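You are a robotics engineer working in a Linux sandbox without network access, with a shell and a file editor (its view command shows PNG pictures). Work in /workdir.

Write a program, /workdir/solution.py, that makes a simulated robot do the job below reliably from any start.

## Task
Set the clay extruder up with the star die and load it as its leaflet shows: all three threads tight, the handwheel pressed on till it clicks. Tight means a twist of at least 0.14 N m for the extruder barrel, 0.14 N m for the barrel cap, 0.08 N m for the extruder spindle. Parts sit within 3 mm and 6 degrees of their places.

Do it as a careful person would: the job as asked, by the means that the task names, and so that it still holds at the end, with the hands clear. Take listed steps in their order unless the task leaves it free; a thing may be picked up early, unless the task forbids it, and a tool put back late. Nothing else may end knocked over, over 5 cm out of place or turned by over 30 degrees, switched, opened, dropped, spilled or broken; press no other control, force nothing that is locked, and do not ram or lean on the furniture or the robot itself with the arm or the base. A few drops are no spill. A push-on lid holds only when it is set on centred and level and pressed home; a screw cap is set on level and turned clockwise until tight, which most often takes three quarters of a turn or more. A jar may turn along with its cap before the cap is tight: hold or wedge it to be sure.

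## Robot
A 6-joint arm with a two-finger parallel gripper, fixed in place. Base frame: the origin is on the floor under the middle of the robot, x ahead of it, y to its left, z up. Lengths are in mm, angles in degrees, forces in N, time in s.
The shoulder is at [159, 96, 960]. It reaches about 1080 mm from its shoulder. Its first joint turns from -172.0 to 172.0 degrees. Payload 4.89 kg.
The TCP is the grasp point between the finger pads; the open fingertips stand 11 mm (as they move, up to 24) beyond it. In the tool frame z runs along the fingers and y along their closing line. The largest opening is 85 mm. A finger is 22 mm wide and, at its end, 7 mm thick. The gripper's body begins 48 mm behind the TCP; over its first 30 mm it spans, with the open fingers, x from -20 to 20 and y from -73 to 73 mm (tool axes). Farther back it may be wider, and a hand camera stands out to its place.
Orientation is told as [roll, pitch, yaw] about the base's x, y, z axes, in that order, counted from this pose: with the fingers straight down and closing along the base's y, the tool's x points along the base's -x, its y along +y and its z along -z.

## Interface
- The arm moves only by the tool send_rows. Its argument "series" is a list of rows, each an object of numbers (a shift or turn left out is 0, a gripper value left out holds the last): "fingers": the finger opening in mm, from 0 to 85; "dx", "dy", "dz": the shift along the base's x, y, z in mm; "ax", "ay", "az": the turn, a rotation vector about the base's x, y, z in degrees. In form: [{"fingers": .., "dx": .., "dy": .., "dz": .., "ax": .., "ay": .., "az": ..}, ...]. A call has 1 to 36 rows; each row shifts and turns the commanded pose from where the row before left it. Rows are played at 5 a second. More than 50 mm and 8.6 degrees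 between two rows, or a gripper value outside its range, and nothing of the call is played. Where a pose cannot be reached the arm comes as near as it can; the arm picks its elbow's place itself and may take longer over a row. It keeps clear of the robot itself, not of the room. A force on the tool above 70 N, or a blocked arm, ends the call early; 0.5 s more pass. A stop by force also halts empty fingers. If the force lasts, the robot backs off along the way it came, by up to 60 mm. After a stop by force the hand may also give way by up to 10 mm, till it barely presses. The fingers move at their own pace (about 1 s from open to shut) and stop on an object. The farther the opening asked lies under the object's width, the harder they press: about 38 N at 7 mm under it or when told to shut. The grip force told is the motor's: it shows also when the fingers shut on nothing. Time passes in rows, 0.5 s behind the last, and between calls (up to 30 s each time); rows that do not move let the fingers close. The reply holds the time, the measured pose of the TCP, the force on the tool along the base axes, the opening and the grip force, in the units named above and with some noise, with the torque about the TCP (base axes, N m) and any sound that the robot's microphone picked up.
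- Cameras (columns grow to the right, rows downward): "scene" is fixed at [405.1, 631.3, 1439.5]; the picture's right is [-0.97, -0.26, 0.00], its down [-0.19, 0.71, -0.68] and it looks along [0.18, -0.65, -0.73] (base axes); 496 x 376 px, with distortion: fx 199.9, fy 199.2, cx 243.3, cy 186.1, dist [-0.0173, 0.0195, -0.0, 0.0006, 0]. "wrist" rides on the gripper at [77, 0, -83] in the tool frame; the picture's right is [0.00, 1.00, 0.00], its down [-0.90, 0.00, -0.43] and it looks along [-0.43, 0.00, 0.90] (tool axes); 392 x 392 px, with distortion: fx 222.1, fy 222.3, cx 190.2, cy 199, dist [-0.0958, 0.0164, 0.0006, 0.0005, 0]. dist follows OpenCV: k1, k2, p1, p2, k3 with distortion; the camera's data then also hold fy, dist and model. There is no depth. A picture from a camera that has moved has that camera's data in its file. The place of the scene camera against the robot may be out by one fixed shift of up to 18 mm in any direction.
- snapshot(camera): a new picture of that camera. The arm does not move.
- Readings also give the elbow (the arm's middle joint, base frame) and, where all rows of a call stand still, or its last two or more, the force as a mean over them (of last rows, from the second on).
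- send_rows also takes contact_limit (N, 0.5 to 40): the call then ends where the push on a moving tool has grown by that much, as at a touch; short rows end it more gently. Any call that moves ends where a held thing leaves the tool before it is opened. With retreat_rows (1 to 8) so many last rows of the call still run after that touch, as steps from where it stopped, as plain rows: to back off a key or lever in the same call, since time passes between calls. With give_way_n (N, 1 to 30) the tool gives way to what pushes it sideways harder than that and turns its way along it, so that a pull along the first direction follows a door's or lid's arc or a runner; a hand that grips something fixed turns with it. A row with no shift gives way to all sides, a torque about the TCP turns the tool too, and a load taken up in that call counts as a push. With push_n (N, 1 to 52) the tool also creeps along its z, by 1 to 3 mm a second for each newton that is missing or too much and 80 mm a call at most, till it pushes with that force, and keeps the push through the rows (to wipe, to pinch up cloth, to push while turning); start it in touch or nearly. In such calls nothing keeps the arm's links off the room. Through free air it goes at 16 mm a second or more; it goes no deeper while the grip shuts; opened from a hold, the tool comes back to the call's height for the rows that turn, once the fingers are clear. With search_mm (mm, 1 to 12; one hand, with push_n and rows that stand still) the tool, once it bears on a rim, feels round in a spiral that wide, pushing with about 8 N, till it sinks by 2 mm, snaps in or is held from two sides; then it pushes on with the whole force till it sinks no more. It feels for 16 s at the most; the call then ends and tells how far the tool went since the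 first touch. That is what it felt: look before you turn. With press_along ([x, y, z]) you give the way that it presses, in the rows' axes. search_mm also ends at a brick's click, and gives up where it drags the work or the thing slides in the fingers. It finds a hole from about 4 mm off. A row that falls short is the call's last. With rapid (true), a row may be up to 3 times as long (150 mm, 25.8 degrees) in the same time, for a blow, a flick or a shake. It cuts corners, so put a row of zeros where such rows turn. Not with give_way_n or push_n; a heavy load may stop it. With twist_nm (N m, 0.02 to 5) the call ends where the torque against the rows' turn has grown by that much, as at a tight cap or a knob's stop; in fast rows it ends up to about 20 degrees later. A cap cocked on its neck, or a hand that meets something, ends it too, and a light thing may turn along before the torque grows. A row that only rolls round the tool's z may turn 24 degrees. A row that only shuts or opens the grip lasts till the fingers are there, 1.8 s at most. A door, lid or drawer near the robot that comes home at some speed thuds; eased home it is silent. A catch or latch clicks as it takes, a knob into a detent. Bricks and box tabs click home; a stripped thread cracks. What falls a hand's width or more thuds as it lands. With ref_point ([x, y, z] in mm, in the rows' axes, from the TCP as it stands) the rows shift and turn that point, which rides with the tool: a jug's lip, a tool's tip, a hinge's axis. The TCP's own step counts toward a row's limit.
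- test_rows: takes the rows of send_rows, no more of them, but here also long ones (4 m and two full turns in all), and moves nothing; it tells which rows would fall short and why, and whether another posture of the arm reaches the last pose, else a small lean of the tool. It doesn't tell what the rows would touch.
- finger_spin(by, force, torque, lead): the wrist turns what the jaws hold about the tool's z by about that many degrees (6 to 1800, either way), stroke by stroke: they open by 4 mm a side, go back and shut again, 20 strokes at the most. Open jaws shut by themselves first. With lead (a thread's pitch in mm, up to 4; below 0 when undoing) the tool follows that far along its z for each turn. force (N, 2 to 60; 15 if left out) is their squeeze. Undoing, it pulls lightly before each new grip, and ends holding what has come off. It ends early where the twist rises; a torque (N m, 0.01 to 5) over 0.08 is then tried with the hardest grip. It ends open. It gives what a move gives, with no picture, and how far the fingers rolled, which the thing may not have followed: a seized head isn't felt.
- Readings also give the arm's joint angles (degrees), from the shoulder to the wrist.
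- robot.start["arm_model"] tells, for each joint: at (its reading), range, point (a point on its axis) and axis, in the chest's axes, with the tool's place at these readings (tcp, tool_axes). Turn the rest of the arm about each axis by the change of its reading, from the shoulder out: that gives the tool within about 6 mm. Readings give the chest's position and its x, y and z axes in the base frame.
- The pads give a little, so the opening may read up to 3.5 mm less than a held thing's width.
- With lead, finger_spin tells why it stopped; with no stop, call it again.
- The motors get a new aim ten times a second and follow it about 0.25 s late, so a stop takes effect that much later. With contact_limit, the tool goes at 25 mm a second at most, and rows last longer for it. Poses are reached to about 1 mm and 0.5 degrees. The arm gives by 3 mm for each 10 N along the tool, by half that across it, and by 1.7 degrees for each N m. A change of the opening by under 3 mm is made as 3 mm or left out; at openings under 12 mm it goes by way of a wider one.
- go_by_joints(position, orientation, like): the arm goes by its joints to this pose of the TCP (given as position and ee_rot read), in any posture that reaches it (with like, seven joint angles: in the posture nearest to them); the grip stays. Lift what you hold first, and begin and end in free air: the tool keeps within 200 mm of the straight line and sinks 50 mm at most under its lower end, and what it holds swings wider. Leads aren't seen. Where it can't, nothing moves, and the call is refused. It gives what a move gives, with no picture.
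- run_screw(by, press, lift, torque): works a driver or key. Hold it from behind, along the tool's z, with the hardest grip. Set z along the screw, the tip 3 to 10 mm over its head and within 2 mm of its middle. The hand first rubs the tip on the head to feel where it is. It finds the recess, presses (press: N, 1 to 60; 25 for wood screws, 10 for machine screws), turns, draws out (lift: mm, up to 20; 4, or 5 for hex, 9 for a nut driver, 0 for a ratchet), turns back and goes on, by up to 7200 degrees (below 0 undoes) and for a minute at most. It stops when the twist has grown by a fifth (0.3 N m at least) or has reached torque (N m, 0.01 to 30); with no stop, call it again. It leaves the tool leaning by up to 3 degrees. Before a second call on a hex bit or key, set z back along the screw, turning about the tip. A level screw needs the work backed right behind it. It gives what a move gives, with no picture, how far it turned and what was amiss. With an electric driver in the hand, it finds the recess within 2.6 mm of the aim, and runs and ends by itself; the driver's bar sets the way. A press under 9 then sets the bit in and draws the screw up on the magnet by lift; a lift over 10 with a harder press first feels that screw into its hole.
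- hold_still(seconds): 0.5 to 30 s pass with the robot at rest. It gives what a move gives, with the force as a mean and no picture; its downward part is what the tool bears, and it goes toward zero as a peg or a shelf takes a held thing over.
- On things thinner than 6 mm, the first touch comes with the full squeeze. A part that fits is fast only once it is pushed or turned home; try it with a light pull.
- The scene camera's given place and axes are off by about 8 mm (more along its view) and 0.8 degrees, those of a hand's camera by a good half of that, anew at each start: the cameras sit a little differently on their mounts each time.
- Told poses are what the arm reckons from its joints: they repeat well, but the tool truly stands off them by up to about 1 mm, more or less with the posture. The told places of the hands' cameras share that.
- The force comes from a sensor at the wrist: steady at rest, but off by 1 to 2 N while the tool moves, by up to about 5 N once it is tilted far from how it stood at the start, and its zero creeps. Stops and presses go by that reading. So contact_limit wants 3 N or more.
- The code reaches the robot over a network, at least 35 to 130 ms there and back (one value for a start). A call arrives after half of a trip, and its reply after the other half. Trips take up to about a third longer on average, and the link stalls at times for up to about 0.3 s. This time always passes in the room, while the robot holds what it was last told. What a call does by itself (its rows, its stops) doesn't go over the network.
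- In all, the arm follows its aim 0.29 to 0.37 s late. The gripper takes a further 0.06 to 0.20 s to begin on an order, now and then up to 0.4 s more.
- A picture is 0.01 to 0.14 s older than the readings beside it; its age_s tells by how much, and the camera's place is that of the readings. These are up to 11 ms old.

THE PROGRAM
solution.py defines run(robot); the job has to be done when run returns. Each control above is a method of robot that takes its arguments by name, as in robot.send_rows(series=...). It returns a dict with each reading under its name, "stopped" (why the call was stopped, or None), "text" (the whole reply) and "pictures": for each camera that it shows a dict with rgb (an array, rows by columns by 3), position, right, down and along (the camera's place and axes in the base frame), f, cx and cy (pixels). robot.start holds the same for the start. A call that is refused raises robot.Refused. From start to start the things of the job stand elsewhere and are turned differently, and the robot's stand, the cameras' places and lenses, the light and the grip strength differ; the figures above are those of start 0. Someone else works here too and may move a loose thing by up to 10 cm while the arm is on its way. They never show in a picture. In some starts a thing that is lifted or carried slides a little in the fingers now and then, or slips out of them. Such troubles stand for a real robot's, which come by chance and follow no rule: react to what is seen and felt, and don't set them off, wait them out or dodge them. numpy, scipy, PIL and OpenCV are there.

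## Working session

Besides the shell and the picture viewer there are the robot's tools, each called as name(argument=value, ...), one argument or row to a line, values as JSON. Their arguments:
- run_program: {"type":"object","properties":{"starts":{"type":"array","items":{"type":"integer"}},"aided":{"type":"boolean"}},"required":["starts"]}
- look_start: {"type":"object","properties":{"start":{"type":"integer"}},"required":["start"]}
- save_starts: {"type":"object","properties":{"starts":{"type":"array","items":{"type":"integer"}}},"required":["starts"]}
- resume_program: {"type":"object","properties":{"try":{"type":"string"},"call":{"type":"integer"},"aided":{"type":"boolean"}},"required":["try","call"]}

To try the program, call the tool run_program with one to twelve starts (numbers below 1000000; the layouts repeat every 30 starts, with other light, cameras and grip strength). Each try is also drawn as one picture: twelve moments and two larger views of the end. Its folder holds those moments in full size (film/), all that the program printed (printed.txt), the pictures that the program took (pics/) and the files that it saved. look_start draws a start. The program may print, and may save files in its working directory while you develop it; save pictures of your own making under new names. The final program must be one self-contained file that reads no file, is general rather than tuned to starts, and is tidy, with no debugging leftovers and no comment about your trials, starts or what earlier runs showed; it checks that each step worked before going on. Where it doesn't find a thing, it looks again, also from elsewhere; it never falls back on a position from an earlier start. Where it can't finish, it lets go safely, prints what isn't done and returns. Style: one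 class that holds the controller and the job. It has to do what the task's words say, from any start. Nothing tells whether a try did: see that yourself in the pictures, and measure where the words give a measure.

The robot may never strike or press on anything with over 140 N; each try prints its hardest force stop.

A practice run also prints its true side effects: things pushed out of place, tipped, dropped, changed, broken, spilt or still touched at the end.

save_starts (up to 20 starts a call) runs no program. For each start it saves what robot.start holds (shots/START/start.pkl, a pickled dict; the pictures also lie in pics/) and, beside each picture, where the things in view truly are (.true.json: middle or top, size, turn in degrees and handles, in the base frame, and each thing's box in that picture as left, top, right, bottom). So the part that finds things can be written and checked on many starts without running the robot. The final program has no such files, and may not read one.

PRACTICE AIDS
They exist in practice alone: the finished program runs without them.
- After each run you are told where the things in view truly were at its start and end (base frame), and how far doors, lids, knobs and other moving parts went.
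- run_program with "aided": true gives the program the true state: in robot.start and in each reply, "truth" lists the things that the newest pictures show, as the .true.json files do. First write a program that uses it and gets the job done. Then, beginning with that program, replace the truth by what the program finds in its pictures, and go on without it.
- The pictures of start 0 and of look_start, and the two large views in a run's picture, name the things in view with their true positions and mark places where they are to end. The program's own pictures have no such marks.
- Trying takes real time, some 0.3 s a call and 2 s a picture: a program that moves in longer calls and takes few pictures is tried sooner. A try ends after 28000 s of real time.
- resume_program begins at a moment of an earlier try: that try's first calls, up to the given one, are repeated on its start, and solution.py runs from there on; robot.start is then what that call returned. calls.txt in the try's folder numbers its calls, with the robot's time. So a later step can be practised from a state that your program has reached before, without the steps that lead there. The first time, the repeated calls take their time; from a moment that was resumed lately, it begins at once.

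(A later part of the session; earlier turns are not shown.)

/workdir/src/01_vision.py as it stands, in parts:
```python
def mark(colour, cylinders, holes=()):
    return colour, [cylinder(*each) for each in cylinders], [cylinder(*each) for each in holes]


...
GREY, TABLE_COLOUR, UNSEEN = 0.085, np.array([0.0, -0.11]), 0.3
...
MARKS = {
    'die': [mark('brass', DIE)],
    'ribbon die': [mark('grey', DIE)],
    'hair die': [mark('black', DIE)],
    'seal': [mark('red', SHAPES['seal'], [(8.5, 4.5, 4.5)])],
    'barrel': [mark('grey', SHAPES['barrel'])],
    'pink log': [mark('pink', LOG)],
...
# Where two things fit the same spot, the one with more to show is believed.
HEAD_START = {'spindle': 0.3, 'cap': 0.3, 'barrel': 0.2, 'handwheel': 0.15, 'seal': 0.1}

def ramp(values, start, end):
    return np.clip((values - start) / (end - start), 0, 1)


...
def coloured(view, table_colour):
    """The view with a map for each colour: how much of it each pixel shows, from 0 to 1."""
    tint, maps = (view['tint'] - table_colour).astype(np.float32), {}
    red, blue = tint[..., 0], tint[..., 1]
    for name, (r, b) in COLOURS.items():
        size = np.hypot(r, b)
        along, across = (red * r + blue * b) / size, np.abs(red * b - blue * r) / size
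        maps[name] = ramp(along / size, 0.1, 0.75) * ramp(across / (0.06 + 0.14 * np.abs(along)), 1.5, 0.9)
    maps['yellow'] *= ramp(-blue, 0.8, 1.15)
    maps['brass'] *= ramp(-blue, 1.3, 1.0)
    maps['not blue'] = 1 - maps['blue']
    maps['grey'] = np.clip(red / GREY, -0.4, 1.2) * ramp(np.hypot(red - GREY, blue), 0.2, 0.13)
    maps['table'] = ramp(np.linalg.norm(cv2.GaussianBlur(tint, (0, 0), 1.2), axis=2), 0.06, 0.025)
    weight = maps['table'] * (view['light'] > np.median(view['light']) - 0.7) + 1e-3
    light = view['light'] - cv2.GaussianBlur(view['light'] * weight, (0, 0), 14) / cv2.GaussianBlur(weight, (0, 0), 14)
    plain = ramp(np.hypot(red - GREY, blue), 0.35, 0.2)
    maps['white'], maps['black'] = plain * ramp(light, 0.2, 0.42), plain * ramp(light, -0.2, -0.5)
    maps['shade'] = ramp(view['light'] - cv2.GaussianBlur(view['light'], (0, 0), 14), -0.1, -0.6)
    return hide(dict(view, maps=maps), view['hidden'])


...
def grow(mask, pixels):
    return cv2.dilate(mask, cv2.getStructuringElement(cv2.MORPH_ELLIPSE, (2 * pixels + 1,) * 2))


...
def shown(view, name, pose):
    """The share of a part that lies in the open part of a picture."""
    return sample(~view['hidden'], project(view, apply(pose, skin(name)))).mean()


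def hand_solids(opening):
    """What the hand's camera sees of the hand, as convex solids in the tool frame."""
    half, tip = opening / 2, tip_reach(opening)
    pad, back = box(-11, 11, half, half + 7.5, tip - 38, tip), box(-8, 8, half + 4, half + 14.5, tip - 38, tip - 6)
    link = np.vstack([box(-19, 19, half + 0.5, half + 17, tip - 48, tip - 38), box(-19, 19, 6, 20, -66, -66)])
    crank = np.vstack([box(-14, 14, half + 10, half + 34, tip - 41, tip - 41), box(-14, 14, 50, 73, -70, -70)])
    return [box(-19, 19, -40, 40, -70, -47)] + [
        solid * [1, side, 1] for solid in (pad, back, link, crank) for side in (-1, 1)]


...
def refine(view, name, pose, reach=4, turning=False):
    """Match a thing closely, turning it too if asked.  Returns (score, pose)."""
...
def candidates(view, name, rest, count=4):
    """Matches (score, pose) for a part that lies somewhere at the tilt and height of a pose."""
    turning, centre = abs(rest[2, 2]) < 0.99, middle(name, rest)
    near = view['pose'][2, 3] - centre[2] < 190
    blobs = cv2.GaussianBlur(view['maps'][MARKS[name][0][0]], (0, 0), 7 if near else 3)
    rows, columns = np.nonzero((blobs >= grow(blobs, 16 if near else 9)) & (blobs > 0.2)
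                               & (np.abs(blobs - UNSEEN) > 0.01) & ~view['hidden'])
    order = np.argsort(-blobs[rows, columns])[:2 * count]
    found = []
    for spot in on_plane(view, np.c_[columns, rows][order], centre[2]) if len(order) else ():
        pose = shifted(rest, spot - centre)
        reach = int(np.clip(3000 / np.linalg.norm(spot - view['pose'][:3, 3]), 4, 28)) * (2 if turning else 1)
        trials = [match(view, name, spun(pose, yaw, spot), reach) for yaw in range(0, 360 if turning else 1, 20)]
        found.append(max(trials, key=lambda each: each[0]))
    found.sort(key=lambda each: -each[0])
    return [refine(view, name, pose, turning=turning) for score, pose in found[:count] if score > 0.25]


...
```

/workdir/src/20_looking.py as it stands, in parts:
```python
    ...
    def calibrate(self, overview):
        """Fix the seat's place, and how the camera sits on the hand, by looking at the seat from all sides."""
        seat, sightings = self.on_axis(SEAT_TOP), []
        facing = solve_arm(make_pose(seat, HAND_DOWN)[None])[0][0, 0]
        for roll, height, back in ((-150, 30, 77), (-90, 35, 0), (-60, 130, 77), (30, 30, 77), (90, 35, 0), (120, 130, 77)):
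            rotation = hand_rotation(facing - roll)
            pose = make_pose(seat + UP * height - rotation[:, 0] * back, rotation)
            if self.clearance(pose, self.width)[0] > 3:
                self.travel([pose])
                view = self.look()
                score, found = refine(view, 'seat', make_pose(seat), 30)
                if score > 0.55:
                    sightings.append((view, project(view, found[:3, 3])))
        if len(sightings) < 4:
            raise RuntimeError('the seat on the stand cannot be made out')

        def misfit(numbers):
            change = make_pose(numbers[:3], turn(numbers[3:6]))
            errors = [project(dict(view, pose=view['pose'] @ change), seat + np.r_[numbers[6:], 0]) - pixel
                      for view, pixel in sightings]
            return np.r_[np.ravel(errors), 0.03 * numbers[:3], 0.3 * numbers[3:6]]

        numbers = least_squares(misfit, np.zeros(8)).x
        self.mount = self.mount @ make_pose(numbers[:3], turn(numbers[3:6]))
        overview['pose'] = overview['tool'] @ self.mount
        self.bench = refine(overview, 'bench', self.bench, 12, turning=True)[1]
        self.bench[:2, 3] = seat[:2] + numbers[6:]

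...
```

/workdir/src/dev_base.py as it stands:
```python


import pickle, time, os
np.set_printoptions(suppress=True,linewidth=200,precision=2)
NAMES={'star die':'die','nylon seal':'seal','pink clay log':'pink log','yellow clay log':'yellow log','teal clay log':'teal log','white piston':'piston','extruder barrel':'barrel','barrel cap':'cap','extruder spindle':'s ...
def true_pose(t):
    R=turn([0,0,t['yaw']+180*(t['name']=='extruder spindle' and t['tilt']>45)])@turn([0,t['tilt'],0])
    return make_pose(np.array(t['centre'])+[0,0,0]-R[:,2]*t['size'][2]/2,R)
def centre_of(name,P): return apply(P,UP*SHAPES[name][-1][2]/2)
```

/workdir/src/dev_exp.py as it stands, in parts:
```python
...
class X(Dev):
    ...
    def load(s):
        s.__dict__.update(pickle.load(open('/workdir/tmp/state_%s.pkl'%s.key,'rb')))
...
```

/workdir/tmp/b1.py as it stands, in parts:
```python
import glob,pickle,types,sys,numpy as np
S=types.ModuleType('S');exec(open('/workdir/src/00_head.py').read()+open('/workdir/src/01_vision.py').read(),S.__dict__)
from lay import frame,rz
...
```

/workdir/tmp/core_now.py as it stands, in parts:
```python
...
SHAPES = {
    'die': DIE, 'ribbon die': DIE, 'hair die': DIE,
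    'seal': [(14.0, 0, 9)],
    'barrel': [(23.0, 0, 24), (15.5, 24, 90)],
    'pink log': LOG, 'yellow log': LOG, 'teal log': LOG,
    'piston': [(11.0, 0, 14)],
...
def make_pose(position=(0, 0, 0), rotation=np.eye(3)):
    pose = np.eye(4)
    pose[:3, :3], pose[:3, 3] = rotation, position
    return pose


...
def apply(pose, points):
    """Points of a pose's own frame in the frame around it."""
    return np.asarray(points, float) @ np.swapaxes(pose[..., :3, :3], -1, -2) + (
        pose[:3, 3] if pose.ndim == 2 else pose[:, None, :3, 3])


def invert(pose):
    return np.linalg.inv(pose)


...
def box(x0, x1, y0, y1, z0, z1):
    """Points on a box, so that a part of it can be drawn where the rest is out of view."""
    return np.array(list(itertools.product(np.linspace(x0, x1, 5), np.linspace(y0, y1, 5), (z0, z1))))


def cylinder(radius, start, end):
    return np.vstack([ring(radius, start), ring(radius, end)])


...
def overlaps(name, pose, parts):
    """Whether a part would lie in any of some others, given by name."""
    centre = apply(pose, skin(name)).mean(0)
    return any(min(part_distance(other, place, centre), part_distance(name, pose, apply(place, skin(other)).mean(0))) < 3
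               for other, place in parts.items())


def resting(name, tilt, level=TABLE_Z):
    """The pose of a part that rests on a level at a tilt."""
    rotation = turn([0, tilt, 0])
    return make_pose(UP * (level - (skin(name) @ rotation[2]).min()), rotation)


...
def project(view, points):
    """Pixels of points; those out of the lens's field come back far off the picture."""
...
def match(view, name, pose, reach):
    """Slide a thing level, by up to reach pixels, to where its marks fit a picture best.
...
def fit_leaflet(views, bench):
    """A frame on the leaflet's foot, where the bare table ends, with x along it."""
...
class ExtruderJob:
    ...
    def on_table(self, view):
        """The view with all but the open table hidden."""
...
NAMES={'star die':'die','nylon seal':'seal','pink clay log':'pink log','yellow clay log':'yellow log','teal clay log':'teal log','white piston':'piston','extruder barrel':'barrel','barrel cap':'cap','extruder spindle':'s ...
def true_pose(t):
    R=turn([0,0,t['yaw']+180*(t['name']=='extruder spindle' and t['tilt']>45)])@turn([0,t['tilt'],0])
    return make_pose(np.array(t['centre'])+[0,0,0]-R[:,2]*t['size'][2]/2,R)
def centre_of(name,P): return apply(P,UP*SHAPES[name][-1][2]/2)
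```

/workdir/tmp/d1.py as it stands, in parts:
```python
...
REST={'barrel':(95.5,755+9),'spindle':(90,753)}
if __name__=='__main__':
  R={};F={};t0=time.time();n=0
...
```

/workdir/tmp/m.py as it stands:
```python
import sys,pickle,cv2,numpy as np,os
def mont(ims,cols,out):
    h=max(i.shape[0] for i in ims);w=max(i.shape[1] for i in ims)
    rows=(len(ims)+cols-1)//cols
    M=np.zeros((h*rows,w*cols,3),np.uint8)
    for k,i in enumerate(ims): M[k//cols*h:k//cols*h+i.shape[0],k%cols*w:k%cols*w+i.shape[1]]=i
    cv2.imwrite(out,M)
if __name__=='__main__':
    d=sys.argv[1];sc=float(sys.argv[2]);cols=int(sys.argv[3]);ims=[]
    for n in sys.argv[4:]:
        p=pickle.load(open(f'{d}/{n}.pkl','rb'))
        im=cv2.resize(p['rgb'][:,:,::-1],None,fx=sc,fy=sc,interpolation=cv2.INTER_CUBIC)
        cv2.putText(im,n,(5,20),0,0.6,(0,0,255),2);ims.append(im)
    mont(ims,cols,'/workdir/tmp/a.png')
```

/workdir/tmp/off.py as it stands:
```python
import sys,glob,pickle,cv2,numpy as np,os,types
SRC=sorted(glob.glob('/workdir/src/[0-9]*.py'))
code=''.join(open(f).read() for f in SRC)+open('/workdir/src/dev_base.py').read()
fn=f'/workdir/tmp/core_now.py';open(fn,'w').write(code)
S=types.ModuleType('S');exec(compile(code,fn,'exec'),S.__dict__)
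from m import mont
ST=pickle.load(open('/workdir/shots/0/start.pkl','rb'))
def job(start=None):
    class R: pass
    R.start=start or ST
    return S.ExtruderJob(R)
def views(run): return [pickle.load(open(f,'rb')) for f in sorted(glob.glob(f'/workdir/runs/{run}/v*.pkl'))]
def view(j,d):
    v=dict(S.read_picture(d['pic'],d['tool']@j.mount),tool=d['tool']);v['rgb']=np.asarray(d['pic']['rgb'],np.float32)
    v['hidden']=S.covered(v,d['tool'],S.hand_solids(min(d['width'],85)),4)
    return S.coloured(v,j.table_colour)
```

```bash
cd /workdir/src; sed -i 's/if score > 0.55:/if score > 0.45:/' 20_looking.py; cd ../tmp; export OMP_NUM_THREADS=1; python3 e1.py 0 > o0.txt 2>&1 & python3 e1.py 1 > o1.txt 2>&1; wait; cat o0.txt o1.txt | cut -c1-170
```

```text
006_start1 first [-1.36  1.64] cal [ 0.85 -0.21] -0.2 dm [-0.1   1.16  1.21] [0.3  0.02 0.02] leaf 238.0 -1.5 [ 0.01 -0.15]
     20 handwheel ['no ribbon die']
     21 barrel ['no ribbon die']
     22 spindle ['no ribbon die']
007_start30 first [0.43 3.14] cal [0.19 0.05] -0.3 dm [-0.47  0.87  0.75] [ 0.19  0.17 -0.03] leaf 238.0 -1.5 [-0.   -0.12]
     5 survey ['no piston']
     13 die ['no piston']
     14 seal ['hair die 458mm 0deg', 'no piston']
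     15 pink log ['no piston']
     16 yellow log ['no piston']
     17 teal log ['ribbon die 423mm 0deg', 'no hair die', 'no piston']
     18 piston ['ribbon die 112mm 0deg', 'no hair die']
     19 cap ['ribbon die 112mm 0deg', 'no hair die']
     20 handwheel ['no ribbon die', 'no hair die']
     21 barrel ['no hair die']
     22 spindle ['no hair die']
007_start33 first [-2.58 -1.81] cal [0.21 0.43] -0.1 dm [0.13 1.94 2.99] [ 0.63 -0.04  0.09] leaf 244.0 -0.0 [-0.05 -0.06]
     5 survey ['pink log 7mm 0deg', 'no piston']
     13 die ['pink log 7mm 0deg', 'yellow log 8mm 0deg', 'no piston']
     14 seal ['barrel 7mm 2deg', 'pink log 7mm 0deg', 'yellow log 8mm 0deg', 'teal log 8mm 0deg', 'no piston']
     15 pink log ['barrel 7mm 2deg', 'yellow log 8mm 0deg', 'teal log 8mm 0deg', 'no piston']
     16 yellow log ['barrel 7mm 2deg', 'teal log 8mm 0deg', 'handwheel 6mm 0deg']
     17 teal log ['ribbon die 93mm 0deg', 'handwheel 6mm 0deg']
     18 piston ['ribbon die 93mm 0deg', 'pink log 6mm 0deg', 'handwheel 6mm 0deg']
     19 cap ['ribbon die 93mm 0deg', 'pink log 6mm 0deg', 'handwheel 6mm 0deg']
     20 handwheel ['ribbon die 93mm 0deg', 'pink log 6mm 0deg']
     21 barrel ['no ribbon die', 'pink log 6mm 0deg']
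     22 spindle ['no ribbon die', 'pink log 9mm 0deg']
007_start38 first [6.98 3.5 ] cal [0.06 0.09] -1.1 dm [-0.07  2.03  3.63] [ 0.59  0.04 -0.02] leaf 205.0 -9.0 [ 0.01 -0.13]
     5 survey ['yellow log 6mm 0deg']
     13 die ['no ribbon die', 'yellow log 6mm 0deg']
     14 seal ['no ribbon die', 'yellow log 6mm 0deg']
     15 pink log ['no ribbon die', 'yellow log 6mm 0deg']
     16 yellow log ['ribbon die 206mm 0deg', 'no seal', 'barrel 343mm 41deg']
     17 teal log ['ribbon die 206mm 0deg', 'no seal', 'barrel 343mm 41deg']
     18 piston ['ribbon die 206mm 0deg', 'no seal', 'barrel 343mm 41deg']
     19 cap ['ribbon die 206mm 0deg', 'no seal', 'barrel 343mm 41deg']
     20 handwheel ['ribbon die 233mm 0deg', 'no seal', 'barrel 343mm 41deg', 'piston 332mm 0deg']
     21 barrel ['ribbon die 262mm 0deg', 'no seal', 'piston 332mm 0deg']
     22 spindle ['no ribbon die', 'no seal', 'piston 332mm 0deg']
007_start41 first [ 6.99 -2.64] cal [ 0.29 -0.01] -0.1 dm [-0.36  1.49  2.63] [ 0.41  0.06 -0.1 ] leaf 235.0 -1.5 [-0.02 -0.11]
     5 survey ['no die']
     16 yellow log ['no piston']
     17 teal log ['no piston']
     22 spindle ['barrel 177mm 168deg']
007_start48 first [ 2.14 -3.13] cal [0.32 0.08] -0.3 dm [-0.27  1.85  4.3 ] [0.61 0.09 0.07] leaf 241.0 0.0 [-0.02 -0.11]
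     5 survey ['barrel 1mm 76deg']
     13 die ['ribbon die 399mm 0deg', 'barrel 1mm 76deg']
     14 seal ['ribbon die 399mm 0deg', 'barrel 1mm 76deg']
     15 pink log ['ribbon die 363mm 0deg', 'barrel 1mm 76deg']
     16 yellow log ['ribbon die 363mm 0deg', 'barrel 1mm 76deg']
     17 teal log ['barrel 1mm 76deg', 'piston 244mm 0deg']
     18 piston ['ribbon die 391mm 0deg', 'barrel 1mm 76deg', 'piston 244mm 0deg']
     19 cap ['ribbon die 391mm 0deg', 'barrel 1mm 76deg', 'no piston']
     20 handwheel ['ribbon die 391mm 0deg', 'barrel 1mm 76deg', 'no piston']
     21 barrel ['barrel 1mm 76deg', 'no piston']
     22 spindle ['barrel 1mm 76deg', 'no piston']
Traceback (most recent call last):
  File "/workdir/tmp/e1.py", line 10, in <module>
    q[:]=[d for d in V if d['tag']=='calib'];j.clearance=lambda *a:[9];j.calibrate(ov);del j.clearance
                                                                       ~~~~~~~~~~~^^^^
  File "/workdir/tmp/core_now.py", line 725, in calibrate
    raise RuntimeError('the seat on the stand cannot be made out')
RuntimeError: the seat on the stand cannot be made out
006_start4 first [ 1.24 -8.68] cal [0.3  0.01] 0.3 dm [-0.71  1.68  3.06] [ 0.55  0.2  -0.11] leaf 241.0 -1.5 [-0.02 -0.06]
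     5 survey ['no piston']
     13 die ['no piston']
     14 seal ['no piston']
     15 pink log ['no piston']
     16 yellow log ['no piston']
     17 teal log ['ribbon die 98mm 0deg', 'no piston']
     18 piston ['ribbon die 347mm 0deg', 'no piston']
     19 cap ['ribbon die 304mm 0deg', 'no piston']
     20 handwheel ['no piston']
     21 barrel ['no piston']
     22 spindle ['no ribbon die', 'no piston', 'handwheel 6mm 0deg']
007_start32 first [-2.13 -1.83] cal [ 0.51 -0.27] 0.1 dm [0.38 2.37 5.1 ] [ 0.82 -0.06  0.18] leaf 238.0 -0.0 [ 0.04 -0.14]
     13 die ['barrel 198mm 159deg']
     14 seal ['barrel 198mm 159deg', 'yellow log 6mm 0deg']
     15 pink log ['no barrel']
     16 yellow log ['no barrel']
     17 teal log ['no barrel']
     18 piston ['no barrel']
     19 cap ['no barrel']
007_start35 first [ 1.53 -2.96] cal [ 0.48 -0.06] -0.3 dm [-0.18  2.22  4.88] [ 0.79  0.05 -0.15] leaf 187.0 -1.5 [-0.05 -0.06]
     13 die ['no ribbon die']
     14 seal ['no ribbon die']
     15 pink log ['ribbon die 306mm 0deg', 'no piston']
     16 yellow log ['ribbon die 306mm 0deg', 'no piston']
     17 teal log ['no ribbon die']
     18 piston ['no ribbon die']
     19 cap ['ribbon die 234mm 0deg']
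007_start39 first [-3.22  2.48] cal [-0.67  0.27] -0.4 dm [ 0.09  0.24 -1.06] [-0.08 -0.07 -0.09] leaf 229.0 4.5 [-0.04 -0.09]
     16 yellow log ['ribbon die 244mm 0deg', 'no piston']
     17 teal log ['ribbon die 242mm 0deg', 'no piston']
     18 piston ['no ribbon die']
     19 cap ['no ribbon die']
     20 handwheel ['no ribbon die']
     22 spindle ['no ribbon die']
007_start46 first [0.23 2.15] cal [-0.53 -0.02] -0.4 dm [0.03 2.51 5.81] [ 0.88 -0.01  0.06] leaf 244.0 -0.0 [ 0.04 -0.12]
     5 survey ['no barrel']
     13 die ['no barrel']
     14 seal ['ribbon die 208mm 0deg', 'no hair die', 'no barrel']
     15 pink log ['no barrel']
     16 yellow log ['no barrel']
     17 teal log ['no barrel']
     18 piston ['no barrel']
     19 cap ['no barrel']
     20 handwheel ['barrel 3mm 29deg']
     21 barrel ['no hair die', 'barrel 57mm 100deg']
     22 spindle ['no hair die', 'barrel 57mm 100deg']
007_start49 first [ 1.38 -3.09] cal [-0.08  0.2 ] 0.6 dm [-0.06 -1.2  -2.95] [-0.43  0.01  0.01] leaf 211.0 -4.5 [-0.   -0.11]
     13 die ['no ribbon die']
     14 seal ['no ribbon die']
     15 pink log ['no ribbon die', 'no hair die']
     17 teal log ['ribbon die 6mm 0deg']
     18 piston ['ribbon die 143mm 0deg', 'no piston']
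     19 cap ['no ribbon die']
     20 handwheel ['no ribbon die']
     21 barrel ['ribbon die 266mm 0deg']
     22 spindle ['ribbon die 266mm 0deg']
007_start53 first [ 0.61 -2.5 ] cal [0.38 0.42] 0.5 dm [-0.06  2.7   6.11] [ 0.94 -0.01 -0.04] leaf 241.0 0.0 [-0.02 -0.07]
     15 pink log ['ribbon die 373mm 0deg']
     16 yellow log ['pink log 8mm 0deg', 'handwheel 6mm 0deg']
     17 teal log ['pink log 8mm 0deg']
     18 piston ['pink log 8mm 0deg']
     21 barrel ['ribbon die 278mm 0deg']
     22 spindle ['ribbon die 278mm 0deg', 'seal 6mm 0deg']
0.7569466999598912
die [1.15 1.3  0.74 1.15 0.93 1.34 0.45]
seal [0.82 0.58 0.51 1.02 0.88 1.31 0.72]
pink log [0.07 0.48 0.56 1.02 0.87 0.56 1.4 ]
yellow log [0.61 0.3  0.39 1.28 0.21 0.63 1.16]
teal log [0.83 0.18 0.73 0.89 0.61 0.63 1.39]
cap [0.21 0.32 0.14 0.82 0.49 0.46 0.75]
handwheel [0.19 0.56 1.37 1.36 0.85 0.99 1.26]
barrel [ 0.68  0.39  0.4   0.5  57.4   0.67  1.25]
spindle [0.88 1.5  1.07 0.55 1.32 2.21 2.41]
piston [1.47 0.68 1.44 0.64 1.44]
```

```bash
cd /workdir/tmp; cat > ds.py <<'E'
from off import *
M=pickle.load(open('/workdir/tmp/mounts.pkl','rb'))
def setup(r):
    V=views(r);j=job();j.mount=M[r];j.bench=V[-1]['bench'];v=view(j,V[0]);j.leaflet=j.bench@S.make_pose([0,160,0]);j.table_colour=np.median(v['tint'][~j.on_table(v)['hidden']],0)
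    j.leaflet=S.fit_leaflet([view(j,d) for d in V[:5]],j.bench)
    return j,V
def truths(V):
    T={}
    for d in V:
        for t in d['truth']:
            if t['name'] in S.NAMES: T[S.NAMES[t['name']]]=S.true_pose(t)
        yield dict(T)
def g8(m): return (np.clip(m,0,1)*255).astype(np.uint8)[...,None].repeat(3,2)
if __name__=='__main__':
    ims=[]
    for a in sys.argv[2:]:
        r,i=a.split(':');r=[k for k in M if k.endswith('t'+r)][0];j,V=setup(r);v=view(j,V[int(i)-1]);t=j.on_table(v)
        ims+=[(255*(v['rgb'][...,::-1]/255)**.7).astype(np.uint8)]+[g8(t['maps'][k]) for k in sys.argv[1].split(',')]
    mont(ims,2*(1+len(sys.argv[1].split(','))) if len(sys.argv[1].split(','))<2 else 1+len(sys.argv[1].split(',')),'a.png')
E
python3 ds.py grey,white,black 4:18 48:5 38:16 32:13
```

```text
(no output)
```

View /workdir/tmp/a.png

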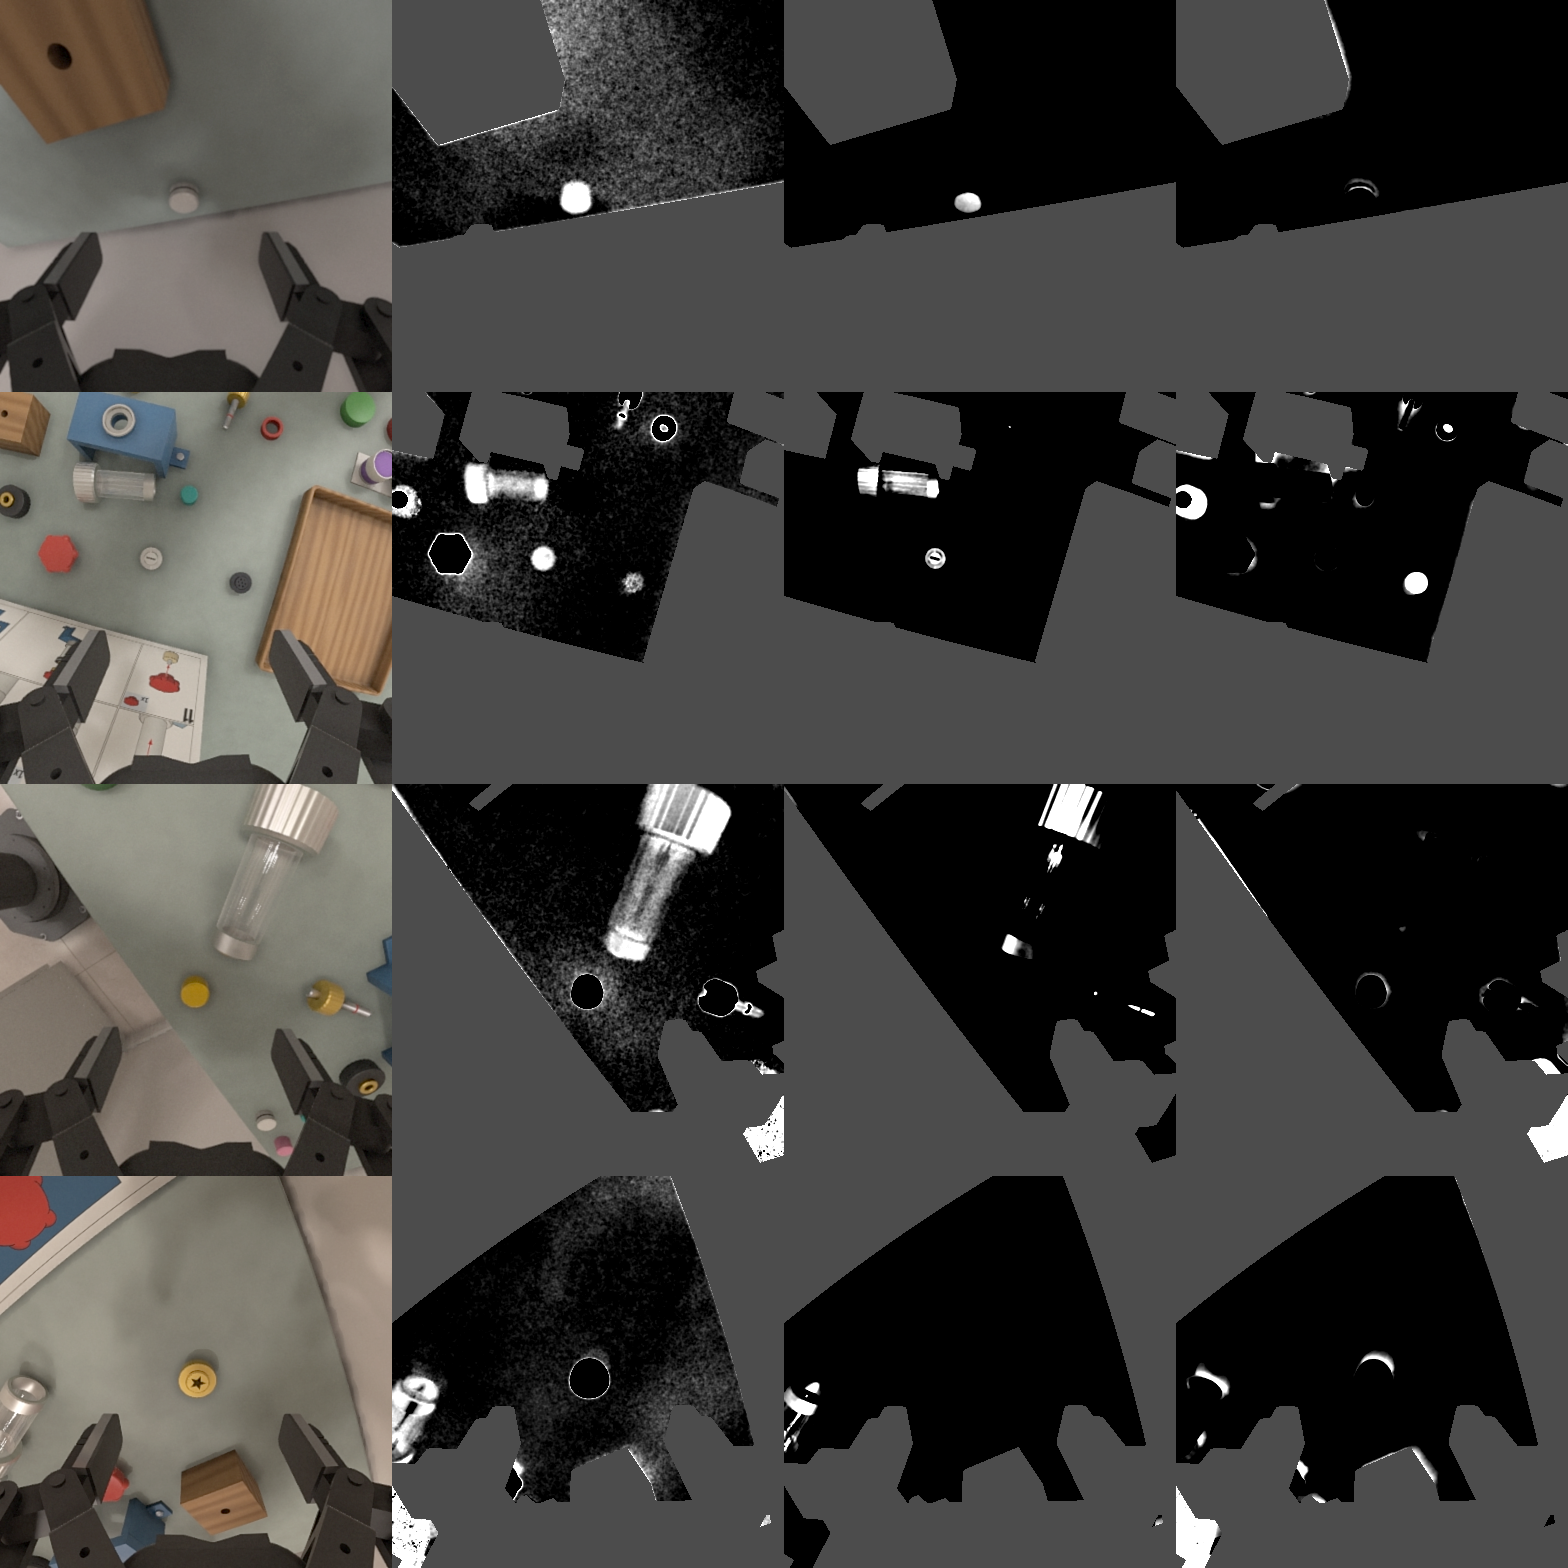

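```bash
cd /workdir/src; python3 - <<'E'
s=open('01_vision.py').read()
s=s.replace("return [box(-19, 19, -40, 40, -70, -47)] + [","return [box(-19, 19, -85, 85, -70, -47)] + [")
s=s.replace("""    maps['white'], maps['black'] = plain * ramp(light, 0.2, 0.42), plain * ramp(light, -0.2, -0.5)
""","""    slits = grow(cv2.morphologyEx(light, cv2.MORPH_BLACKHAT, np.ones((7, 7), np.uint8)), 3)
    maps['white'] = plain * ramp(light, 0.15, 0.35) * ramp(slits, 0.2, 0.1)
    maps['black'] = plain * ramp(light, -0.2, -0.5)
""")
s=s.replace("HEAD_START = {'spindle': 0.3, 'cap': 0.3, 'barrel': 0.2, 'handwheel': 0.15, 'seal': 0.1}","HEAD_START = {'spindle': 0.4, 'cap': 0.4, 'barrel': 0.35, 'handwheel': 0.3, 'piston': 0.2, 'seal': 0.1, 'hair die': 0.1}")
open('01_vision.py','w').write(s)
E
cd ../tmp; cat > e2.py <<'E'
from ds import *
R={};F={};MS={}
for r in list(M)[int(sys.argv[1])::2]:
    j,V=setup(r)
    for i,(d,T) in enumerate(zip(V,truths(V))):
        if i in (6,8,9,10): continue
        v=view(j,d);t=j.on_table(v)
        for name in S.SHAPES:
            C=[c for c in S.candidates(t,name,S.resting(name,*j.tilts[name])) if S.shown(t,name,c[1])>.6];hit=False
            vis=S.shown(t,name,T[name]) if name in T else 0
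            for s,P in C:
                if name in T and np.linalg.norm((S.centre_of(name,P)-S.centre_of(name,T[name]))[:2])<9:
                    if not hit: R.setdefault(name,[]).append([s,*(S.centre_of(name,P)-S.centre_of(name,T[name]))[:2],np.linalg.norm(P[:3,3]-v['pose'][:3,3]),vis,int(r[-2:].strip('t')),i+1,d['tag']==name])
                    hit=True
                else:
                    near=[k for k in T if S.overlaps(name,P,{k:T[k]})]
                    F.setdefault(name,[]).append((round(s,2),near[0] if near else tuple(S.apply(S.invert(j.bench),P[:3,3])[:2].round().tolist()),r[-2:],i+1))
            if vis>.95 and not hit: MS.setdefault(name,[]).append((r[-2:],i+1,round(np.linalg.norm(T[name][:3,3]-v['pose'][:3,3]))))
pickle.dump((R,F,MS),open(f'e2_{sys.argv[1]}.pkl','wb'))
E
cat > e2s.py <<'E'
import pickle,numpy as np
np.set_printoptions(suppress=True,linewidth=200,precision=2)
A=[pickle.load(open(f'e2_{k}.pkl','rb')) for k in (0,1)]
for k in A[0][0]:
    a=np.array(A[0][0][k]+A[1][0][k]);F=A[0][1].get(k,[])+A[1][1].get(k,[]);MS=A[0][2].get(k,[])+A[1][2].get(k,[])
    e=np.hypot(a[:,1],a[:,2]);f=a[:,4]>.95;c=a[:,7]>0
    print('%-11s'%k,len(a),'score',np.percentile(a[f,0],[0,5,50]),'err',np.percentile(e[f],[50,95]),'close',(np.sqrt((e[c]**2).mean()).round(2),a[c,0].min().round(2)) if c.any() else '','low',[(int(x[5]),int(x[6])) for x in a[f&(a[:,0]<.42)]][:5],'miss',MS[:5],len(MS))
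    G={}
    for s,n,r,i in F:
        if s>.38: G.setdefault(n if isinstance(n,str) else 'none',[]).append((s,r,i)+(() if isinstance(n,str) else n))
    print('      false',{n:(len(g),sorted(g)[::-1][:3 if n=='none' else 1]) for n,g in G.items()})
E
export OMP_NUM_THREADS=1; python3 e2.py 0 & python3 e2.py 1; wait; python3 e2s.py | sed 's/np.float64//g'
```

```text
die         114 score [0.41 0.64 0.73] err [1.35 3.48] close ((0.91), (0.66)) low [(49, 1)] miss [('50', 6, 323)] 1
      false {'spindle': (98, [(0.77, 't1', 21)]), 'cap': (75, [(0.6, '39', 3)]), 'yellow log': (16, [(0.62, '41', 4)]), 'none': (2, [(0.65, '38', 4, -72.0, -76.0), (0.54, '50', 6, -152.0, -60.0)]), 'die': (1, [(0.72, '50', 6)])}
ribbon die  104 score [0.33 0.6  0.78] err [2.55 7.19] close  low [(30, 17), (39, 20)] miss [('48', 20, 192), ('53', 15, 167)] 2
      false {'hair die': (57, [(0.85, '38', 20)]), 'piston': (89, [(0.81, '48', 18)]), 'none': (54, [(0.6, '48', 17, -29.0, 48.0), (0.59, '46', 1, 71.0, -42.0), (0.59, '38', 16, -176.0, -38.0)]), 'barrel': (105, [(0.67, 't4', 6)]), 'cap': (8, [(0.47, '48', 21)])}
hair die    65 score [0.64 0.71 0.78] err [1.58 4.27] close  low [] miss [] 0
      false {'cap': (54, [(0.58, '48', 8)]), 'barrel': (1, [(0.43, '30', 18)]), 'none': (2, [(0.41, '46', 4, 65.0, -29.0), (0.4, '39', 5, 13.0, 27.0)])}
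seal        75 score [0.52 0.59 0.68] err [1.15 4.59] close ((0.84), (0.67)) low [] miss [('t1', 12, 312), ('38', 4, 356), ('41', 3, 305), ('41', 4, 403), ('48', 5, 367)] 11
      false {}
pink log    133 score [0.66 0.71 0.77] err [1.32 3.55] close ((0.85), (0.75)) low [] miss [] 0
      false {}
yellow log  113 score [0.34 0.54 0.72] err [1.18 4.39] close ((0.68), (0.74)) low [(39, 1)] miss [] 0
      false {}
teal log    133 score [0.7  0.74 0.79] err [1.11 3.45] close ((0.76), (0.79)) low [] miss [] 0
      false {}
piston      91 score [0.51 0.57 0.71] err [1.3 4.6] close ((0.93), (0.73)) low [] miss [] 0
      false {'barrel': (39, [(0.53, '39', 20)]), 'ribbon die': (6, [(0.49, '39', 13)]), 'none': (12, [(0.51, '50', 22, 3.0, -102.0), (0.5, '32', 4, -22.0, 179.0), (0.49, '48', 21, -42.0, 50.0)])}
cap         95 score [0.52 0.6  0.68] err [1.23 3.43] close ((0.69), (0.61)) low [] miss [] 0
      false {}
spindle     102 score [0.45 0.49 0.58] err [1.72 3.76] close ((1.61), (0.55)) low [] miss [] 0
      false {'spindle': (1, [(0.42, '35', 8)])}
handwheel   117 score [0.73 0.78 0.81] err [1.25 2.67] close ((1.01), (0.81)) low [] miss [] 0
      false {}
barrel      85 score [0.32 0.43 0.61] err [1.64 4.65] close ((1.72), (0.36)) low [(50, 8), (32, 21)] miss [('38', 16, 155)] 1
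      false {'barrel': (3, [(0.45, '50', 8)]), 'ribbon die': (6, [(0.49, '32', 20)]), 'none': (5, [(0.48, '46', 21, 53.0, -63.0), (0.48, '46', 8, 49.0, -64.0), (0.48, '46', 8, 49.0, -65.0)])}
```

```bash
cd /workdir/tmp; python3 ds.py grey 32:21 46:21 50:8 50:6 46:3 48:21 39:20 50:22
```

```text
(no output)
```

View /workdir/tmp/a.png

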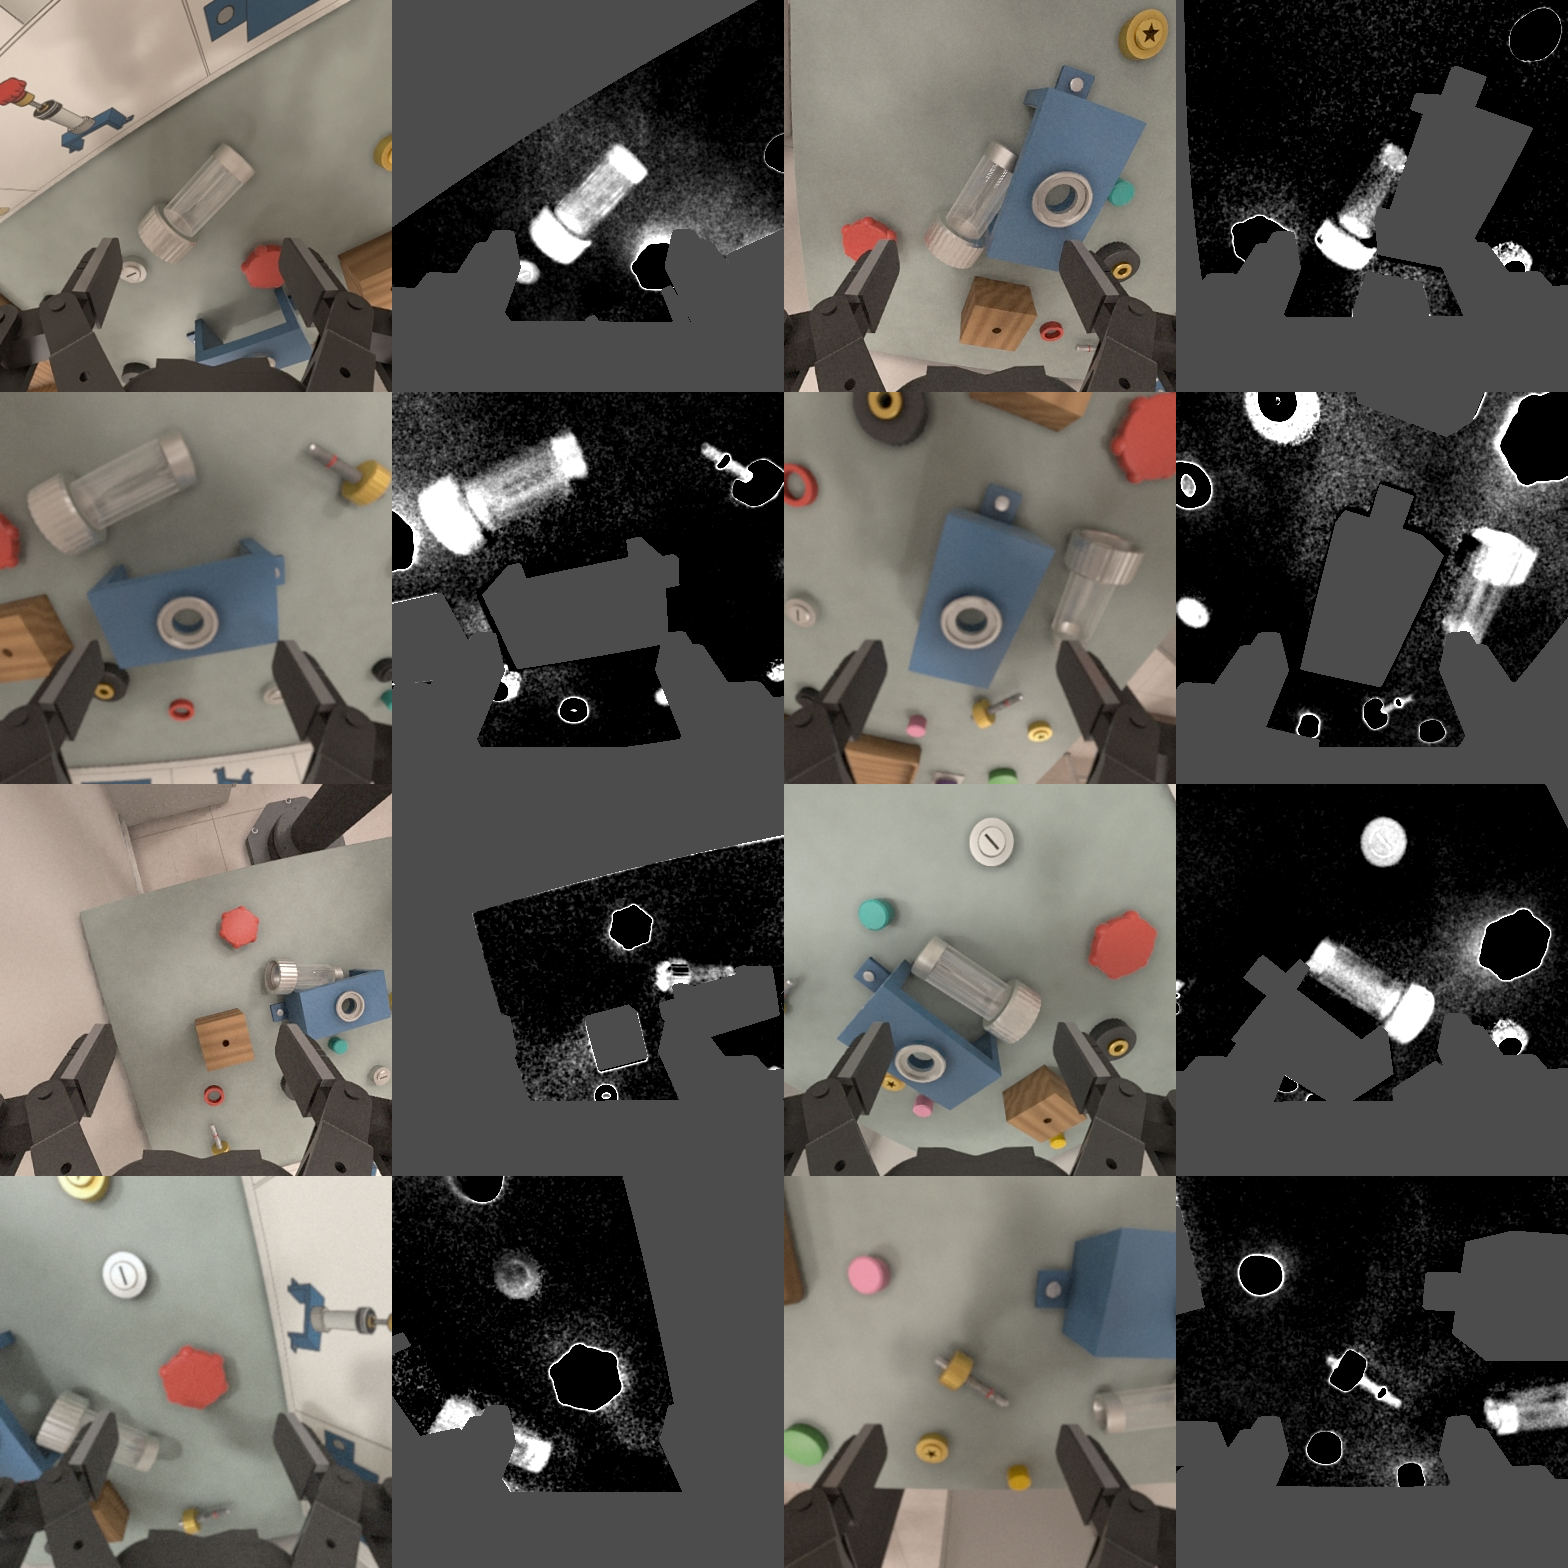

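```bash
cd /workdir/src; python3 - <<'E'
s=open('01_vision.py').read()
s=s.replace("'barrel': [mark('grey', SHAPES['barrel'])],","'barrel': [mark('grey', SHAPES['barrel'][:1]), mark('grey', SHAPES['barrel'])],")
s=s.replace("""    maps['grey'] = np.clip(red / GREY, -0.4, 1.2) * ramp(np.hypot(red - GREY, blue), 0.2, 0.13)
""","")
s=s.replace("""    slits = grow(""","""    greyness = np.maximum(np.clip(red / GREY, -0.4, 1.2), ramp(light, 0.2, 0.55) * 1.4 - 0.4)
    maps['grey'] = greyness * ramp(np.hypot(red - GREY, blue), 0.2, 0.13)
    slits = grow(""")
s=s.replace("'hair die': 0.1}","'hair die': 0.25}")
s=s.replace("""    blobs = cv2.GaussianBlur(view['maps'][MARKS[name][0][0]], (0, 0), 7 if near else 3)
    rows, columns = np.nonzero((blobs >= grow(blobs, 16 if near else 9)) & (blobs > 0.2)
                               & (np.abs(blobs - UNSEEN) > 0.01) & ~view['hidden'])
""","""    blobs = cv2.GaussianBlur(view['maps'][MARKS[name][0][0]] * ~view['hidden'], (0, 0), 7 if near else 3)
    rows, columns = np.nonzero((blobs >= grow(blobs, 16 if near else 9)) & (blobs > 0.15))
""")
s=s.replace("4, 28)) * (2 if turning else 1)","4, 28))").replace("np.clip(3000 /","np.clip(3600 /")
open('01_vision.py','w').write(s)
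s=open('20_looking.py').read()
s=s.replace("refine(view, 'seat', make_pose(seat), 30)","refine(view, 'seat', make_pose(seat), 45)")
open('20_looking.py','w').write(s)
E
cd ../tmp; export OMP_NUM_THREADS=1; python3 e2.py 0 & python3 e2.py 1; wait; python3 e2s.py | sed 's/np.float64//g'
```

```text
die         114 score [0.41 0.64 0.73] err [1.35 3.48] close ((0.91), (0.66)) low [(49, 1)] miss [('50', 6, 323)] 1
      false {'spindle': (98, [(0.77, 't1', 21)]), 'cap': (75, [(0.6, '39', 3)]), 'yellow log': (16, [(0.62, '41', 4)]), 'none': (2, [(0.65, '38', 4, -72.0, -76.0), (0.54, '50', 6, -152.0, -60.0)]), 'die': (1, [(0.72, '50', 6)])}
ribbon die  107 score [0.56 0.66 0.78] err [2.52 7.16] close  low [] miss [] 0
      false {'hair die': (57, [(0.85, '38', 20)]), 'piston': (89, [(0.81, '48', 18)]), 'none': (60, [(0.59, '48', 17, -30.0, 49.0), (0.57, 't4', 1, -5.0, 218.0), (0.57, '46', 8, 92.0, -39.0)]), 'barrel': (103, [(0.68, 't4', 6)]), 'cap': (8, [(0.47, '48', 21)])}
hair die    65 score [0.64 0.71 0.78] err [1.58 4.27] close  low [] miss [] 0
      false {'cap': (54, [(0.58, '48', 8)]), 'barrel': (1, [(0.43, '30', 18)]), 'none': (2, [(0.41, '46', 4, 65.0, -29.0), (0.4, '39', 5, 13.0, 27.0)])}
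seal        75 score [0.52 0.59 0.68] err [1.15 4.59] close ((0.85), (0.67)) low [] miss [('t1', 12, 312), ('38', 4, 356), ('41', 3, 305), ('41', 4, 403), ('48', 5, 367)] 11
      false {}
pink log    133 score [0.66 0.71 0.77] err [1.32 3.55] close ((0.85), (0.75)) low [] miss [] 0
      false {}
yellow log  113 score [0.34 0.54 0.72] err [1.18 4.39] close ((0.68), (0.74)) low [(39, 1)] miss [] 0
      false {}
teal log    133 score [0.7  0.74 0.79] err [1.11 3.45] close ((0.76), (0.79)) low [] miss [] 0
      false {}
piston      91 score [0.54 0.57 0.71] err [1.3 4.6] close ((0.93), (0.73)) low [] miss [] 0
      false {'barrel': (44, [(0.52, '39', 20)]), 'ribbon die': (6, [(0.49, '39', 13)]), 'none': (13, [(0.51, '50', 22, 3.0, -102.0), (0.49, '48', 21, -42.0, 50.0), (0.48, '48', 5, -38.0, 51.0)])}
cap         96 score [0.52 0.6  0.68] err [1.23 3.43] close ((0.69), (0.61)) low [] miss [] 0
      false {}
spindle     102 score [0.45 0.49 0.58] err [1.7  3.76] close ((1.6), (0.55)) low [] miss [] 0
      false {'spindle': (1, [(0.42, '35', 8)])}
handwheel   117 score [0.73 0.78 0.81] err [1.25 2.67] close ((1.01), (0.81)) low [] miss [] 0
      false {}
barrel      87 score [0.41 0.52 0.66] err [1.56 4.86] close ((1.45), (0.57)) low [(50, 2)] miss [] 0
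      false {'seal': (1, [(0.39, '30', 5)]), 'cap': (1, [(0.39, '38', 17)]), 'ribbon die': (5, [(0.58, '32', 20)]), 'none': (3, [(0.57, '46', 8, 54.0, -61.0), (0.56, '46', 21, 55.0, -59.0), (0.51, '50', 2, 60.0, -81.0)]), 'barrel': (3, [(0.44, '39', 4)])}
```

```bash
cd /workdir/tmp; cat > e3.py <<'E'
from ds import *
def outline(im,v,name,P,col,sc=1):
    for c in S.SHAPES[name]:
        px=S.project(v,S.apply(P,S.cylinder(*c)))
        if px.min()>-500: cv2.polylines(im,[cv2.convexHull(np.round(((px+.5)*sc-.5)*8).astype(np.int32))],True,col,1,cv2.LINE_AA,3)
if __name__=='__main__':
  ims=[]
  for a in sys.argv[1:]:
    r,i,name=a.split(':');r=[k for k in M if k.endswith('t'+r)][0];j,V=setup(r);v=view(j,V[int(i)-1]);t=j.on_table(v);T=list(truths(V))[int(i)-1]
    im=cv2.resize((255*(v['rgb'][...,::-1]/255)**.7).astype(np.uint8),None,fx=2,fy=2,interpolation=cv2.INTER_CUBIC)
    outline(im,v,name,T[name],(0,255,0),2);print(a,'true score',S.match(t,name,T[name],3)[0],S.apply(S.invert(j.bench),T[name][:3,3]),[x for x in V[int(i)-1]['truth'] if S.NAMES.get(x['name'])==name])
    for s,P in S.candidates(t,name,S.resting(name,*j.tilts[name]))[:1]: outline(im,v,name,P,(0,0,255),2);print(s,S.apply(S.invert(j.bench),P[:3,3]))
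    ims.append(im)
  mont(ims,2,'a.png')
E
python3 e3.py 46:21:barrel 41:3:seal 50:6:die 48:21:barrel
```

```text
46:21:barrel true score 0.19918446242809296 [ 62.52 -72.85  24.7 ] [{'name': 'extruder barrel', 'centre': [654.0, -25.0, 760.0], 'size': [46.0, 46.0, 90.0], 'yaw': 92.0, 'tilt': 96, 'foot_top_z': [732.0, 789.0]}]
0.557976484298706 [ 54.99 -58.72  25.19]
41:3:seal true score 0.654839277267456 [ 128.  -147.    -0.5] [{'name': 'nylon seal', 'centre': [528.0, 440.0, 744.0], 'size': [28.0, 28.0, 9.0], 'yaw': 106.0, 'tilt': 0, 'foot_top_z': [740.0, 749.0]}]
50:6:die true score 0.5612804293632507 [-154.06 -134.25   -0.5 ] [{'name': 'star die', 'centre': [600.0, 182.0, 746.0], 'size': [28.0, 28.0, 13.0], 'yaw': -148.0, 'tilt': 0, 'foot_top_z': [740.0, 753.0]}]
0.7237493395805359 [-162.6  -138.63    0.  ]
48:21:barrel true score 0.019999997690320015 [15.62 18.78 24.7 ] [{'name': 'extruder barrel', 'centre': [396.0, 546.0, 760.0], 'size': [46.0, 46.0, 90.0], 'yaw': 116.0, 'tilt': 96, 'foot_top_z': [726.0, 795.0]}]
0.6711823344230652 [42.16 68.95 25.19]
```

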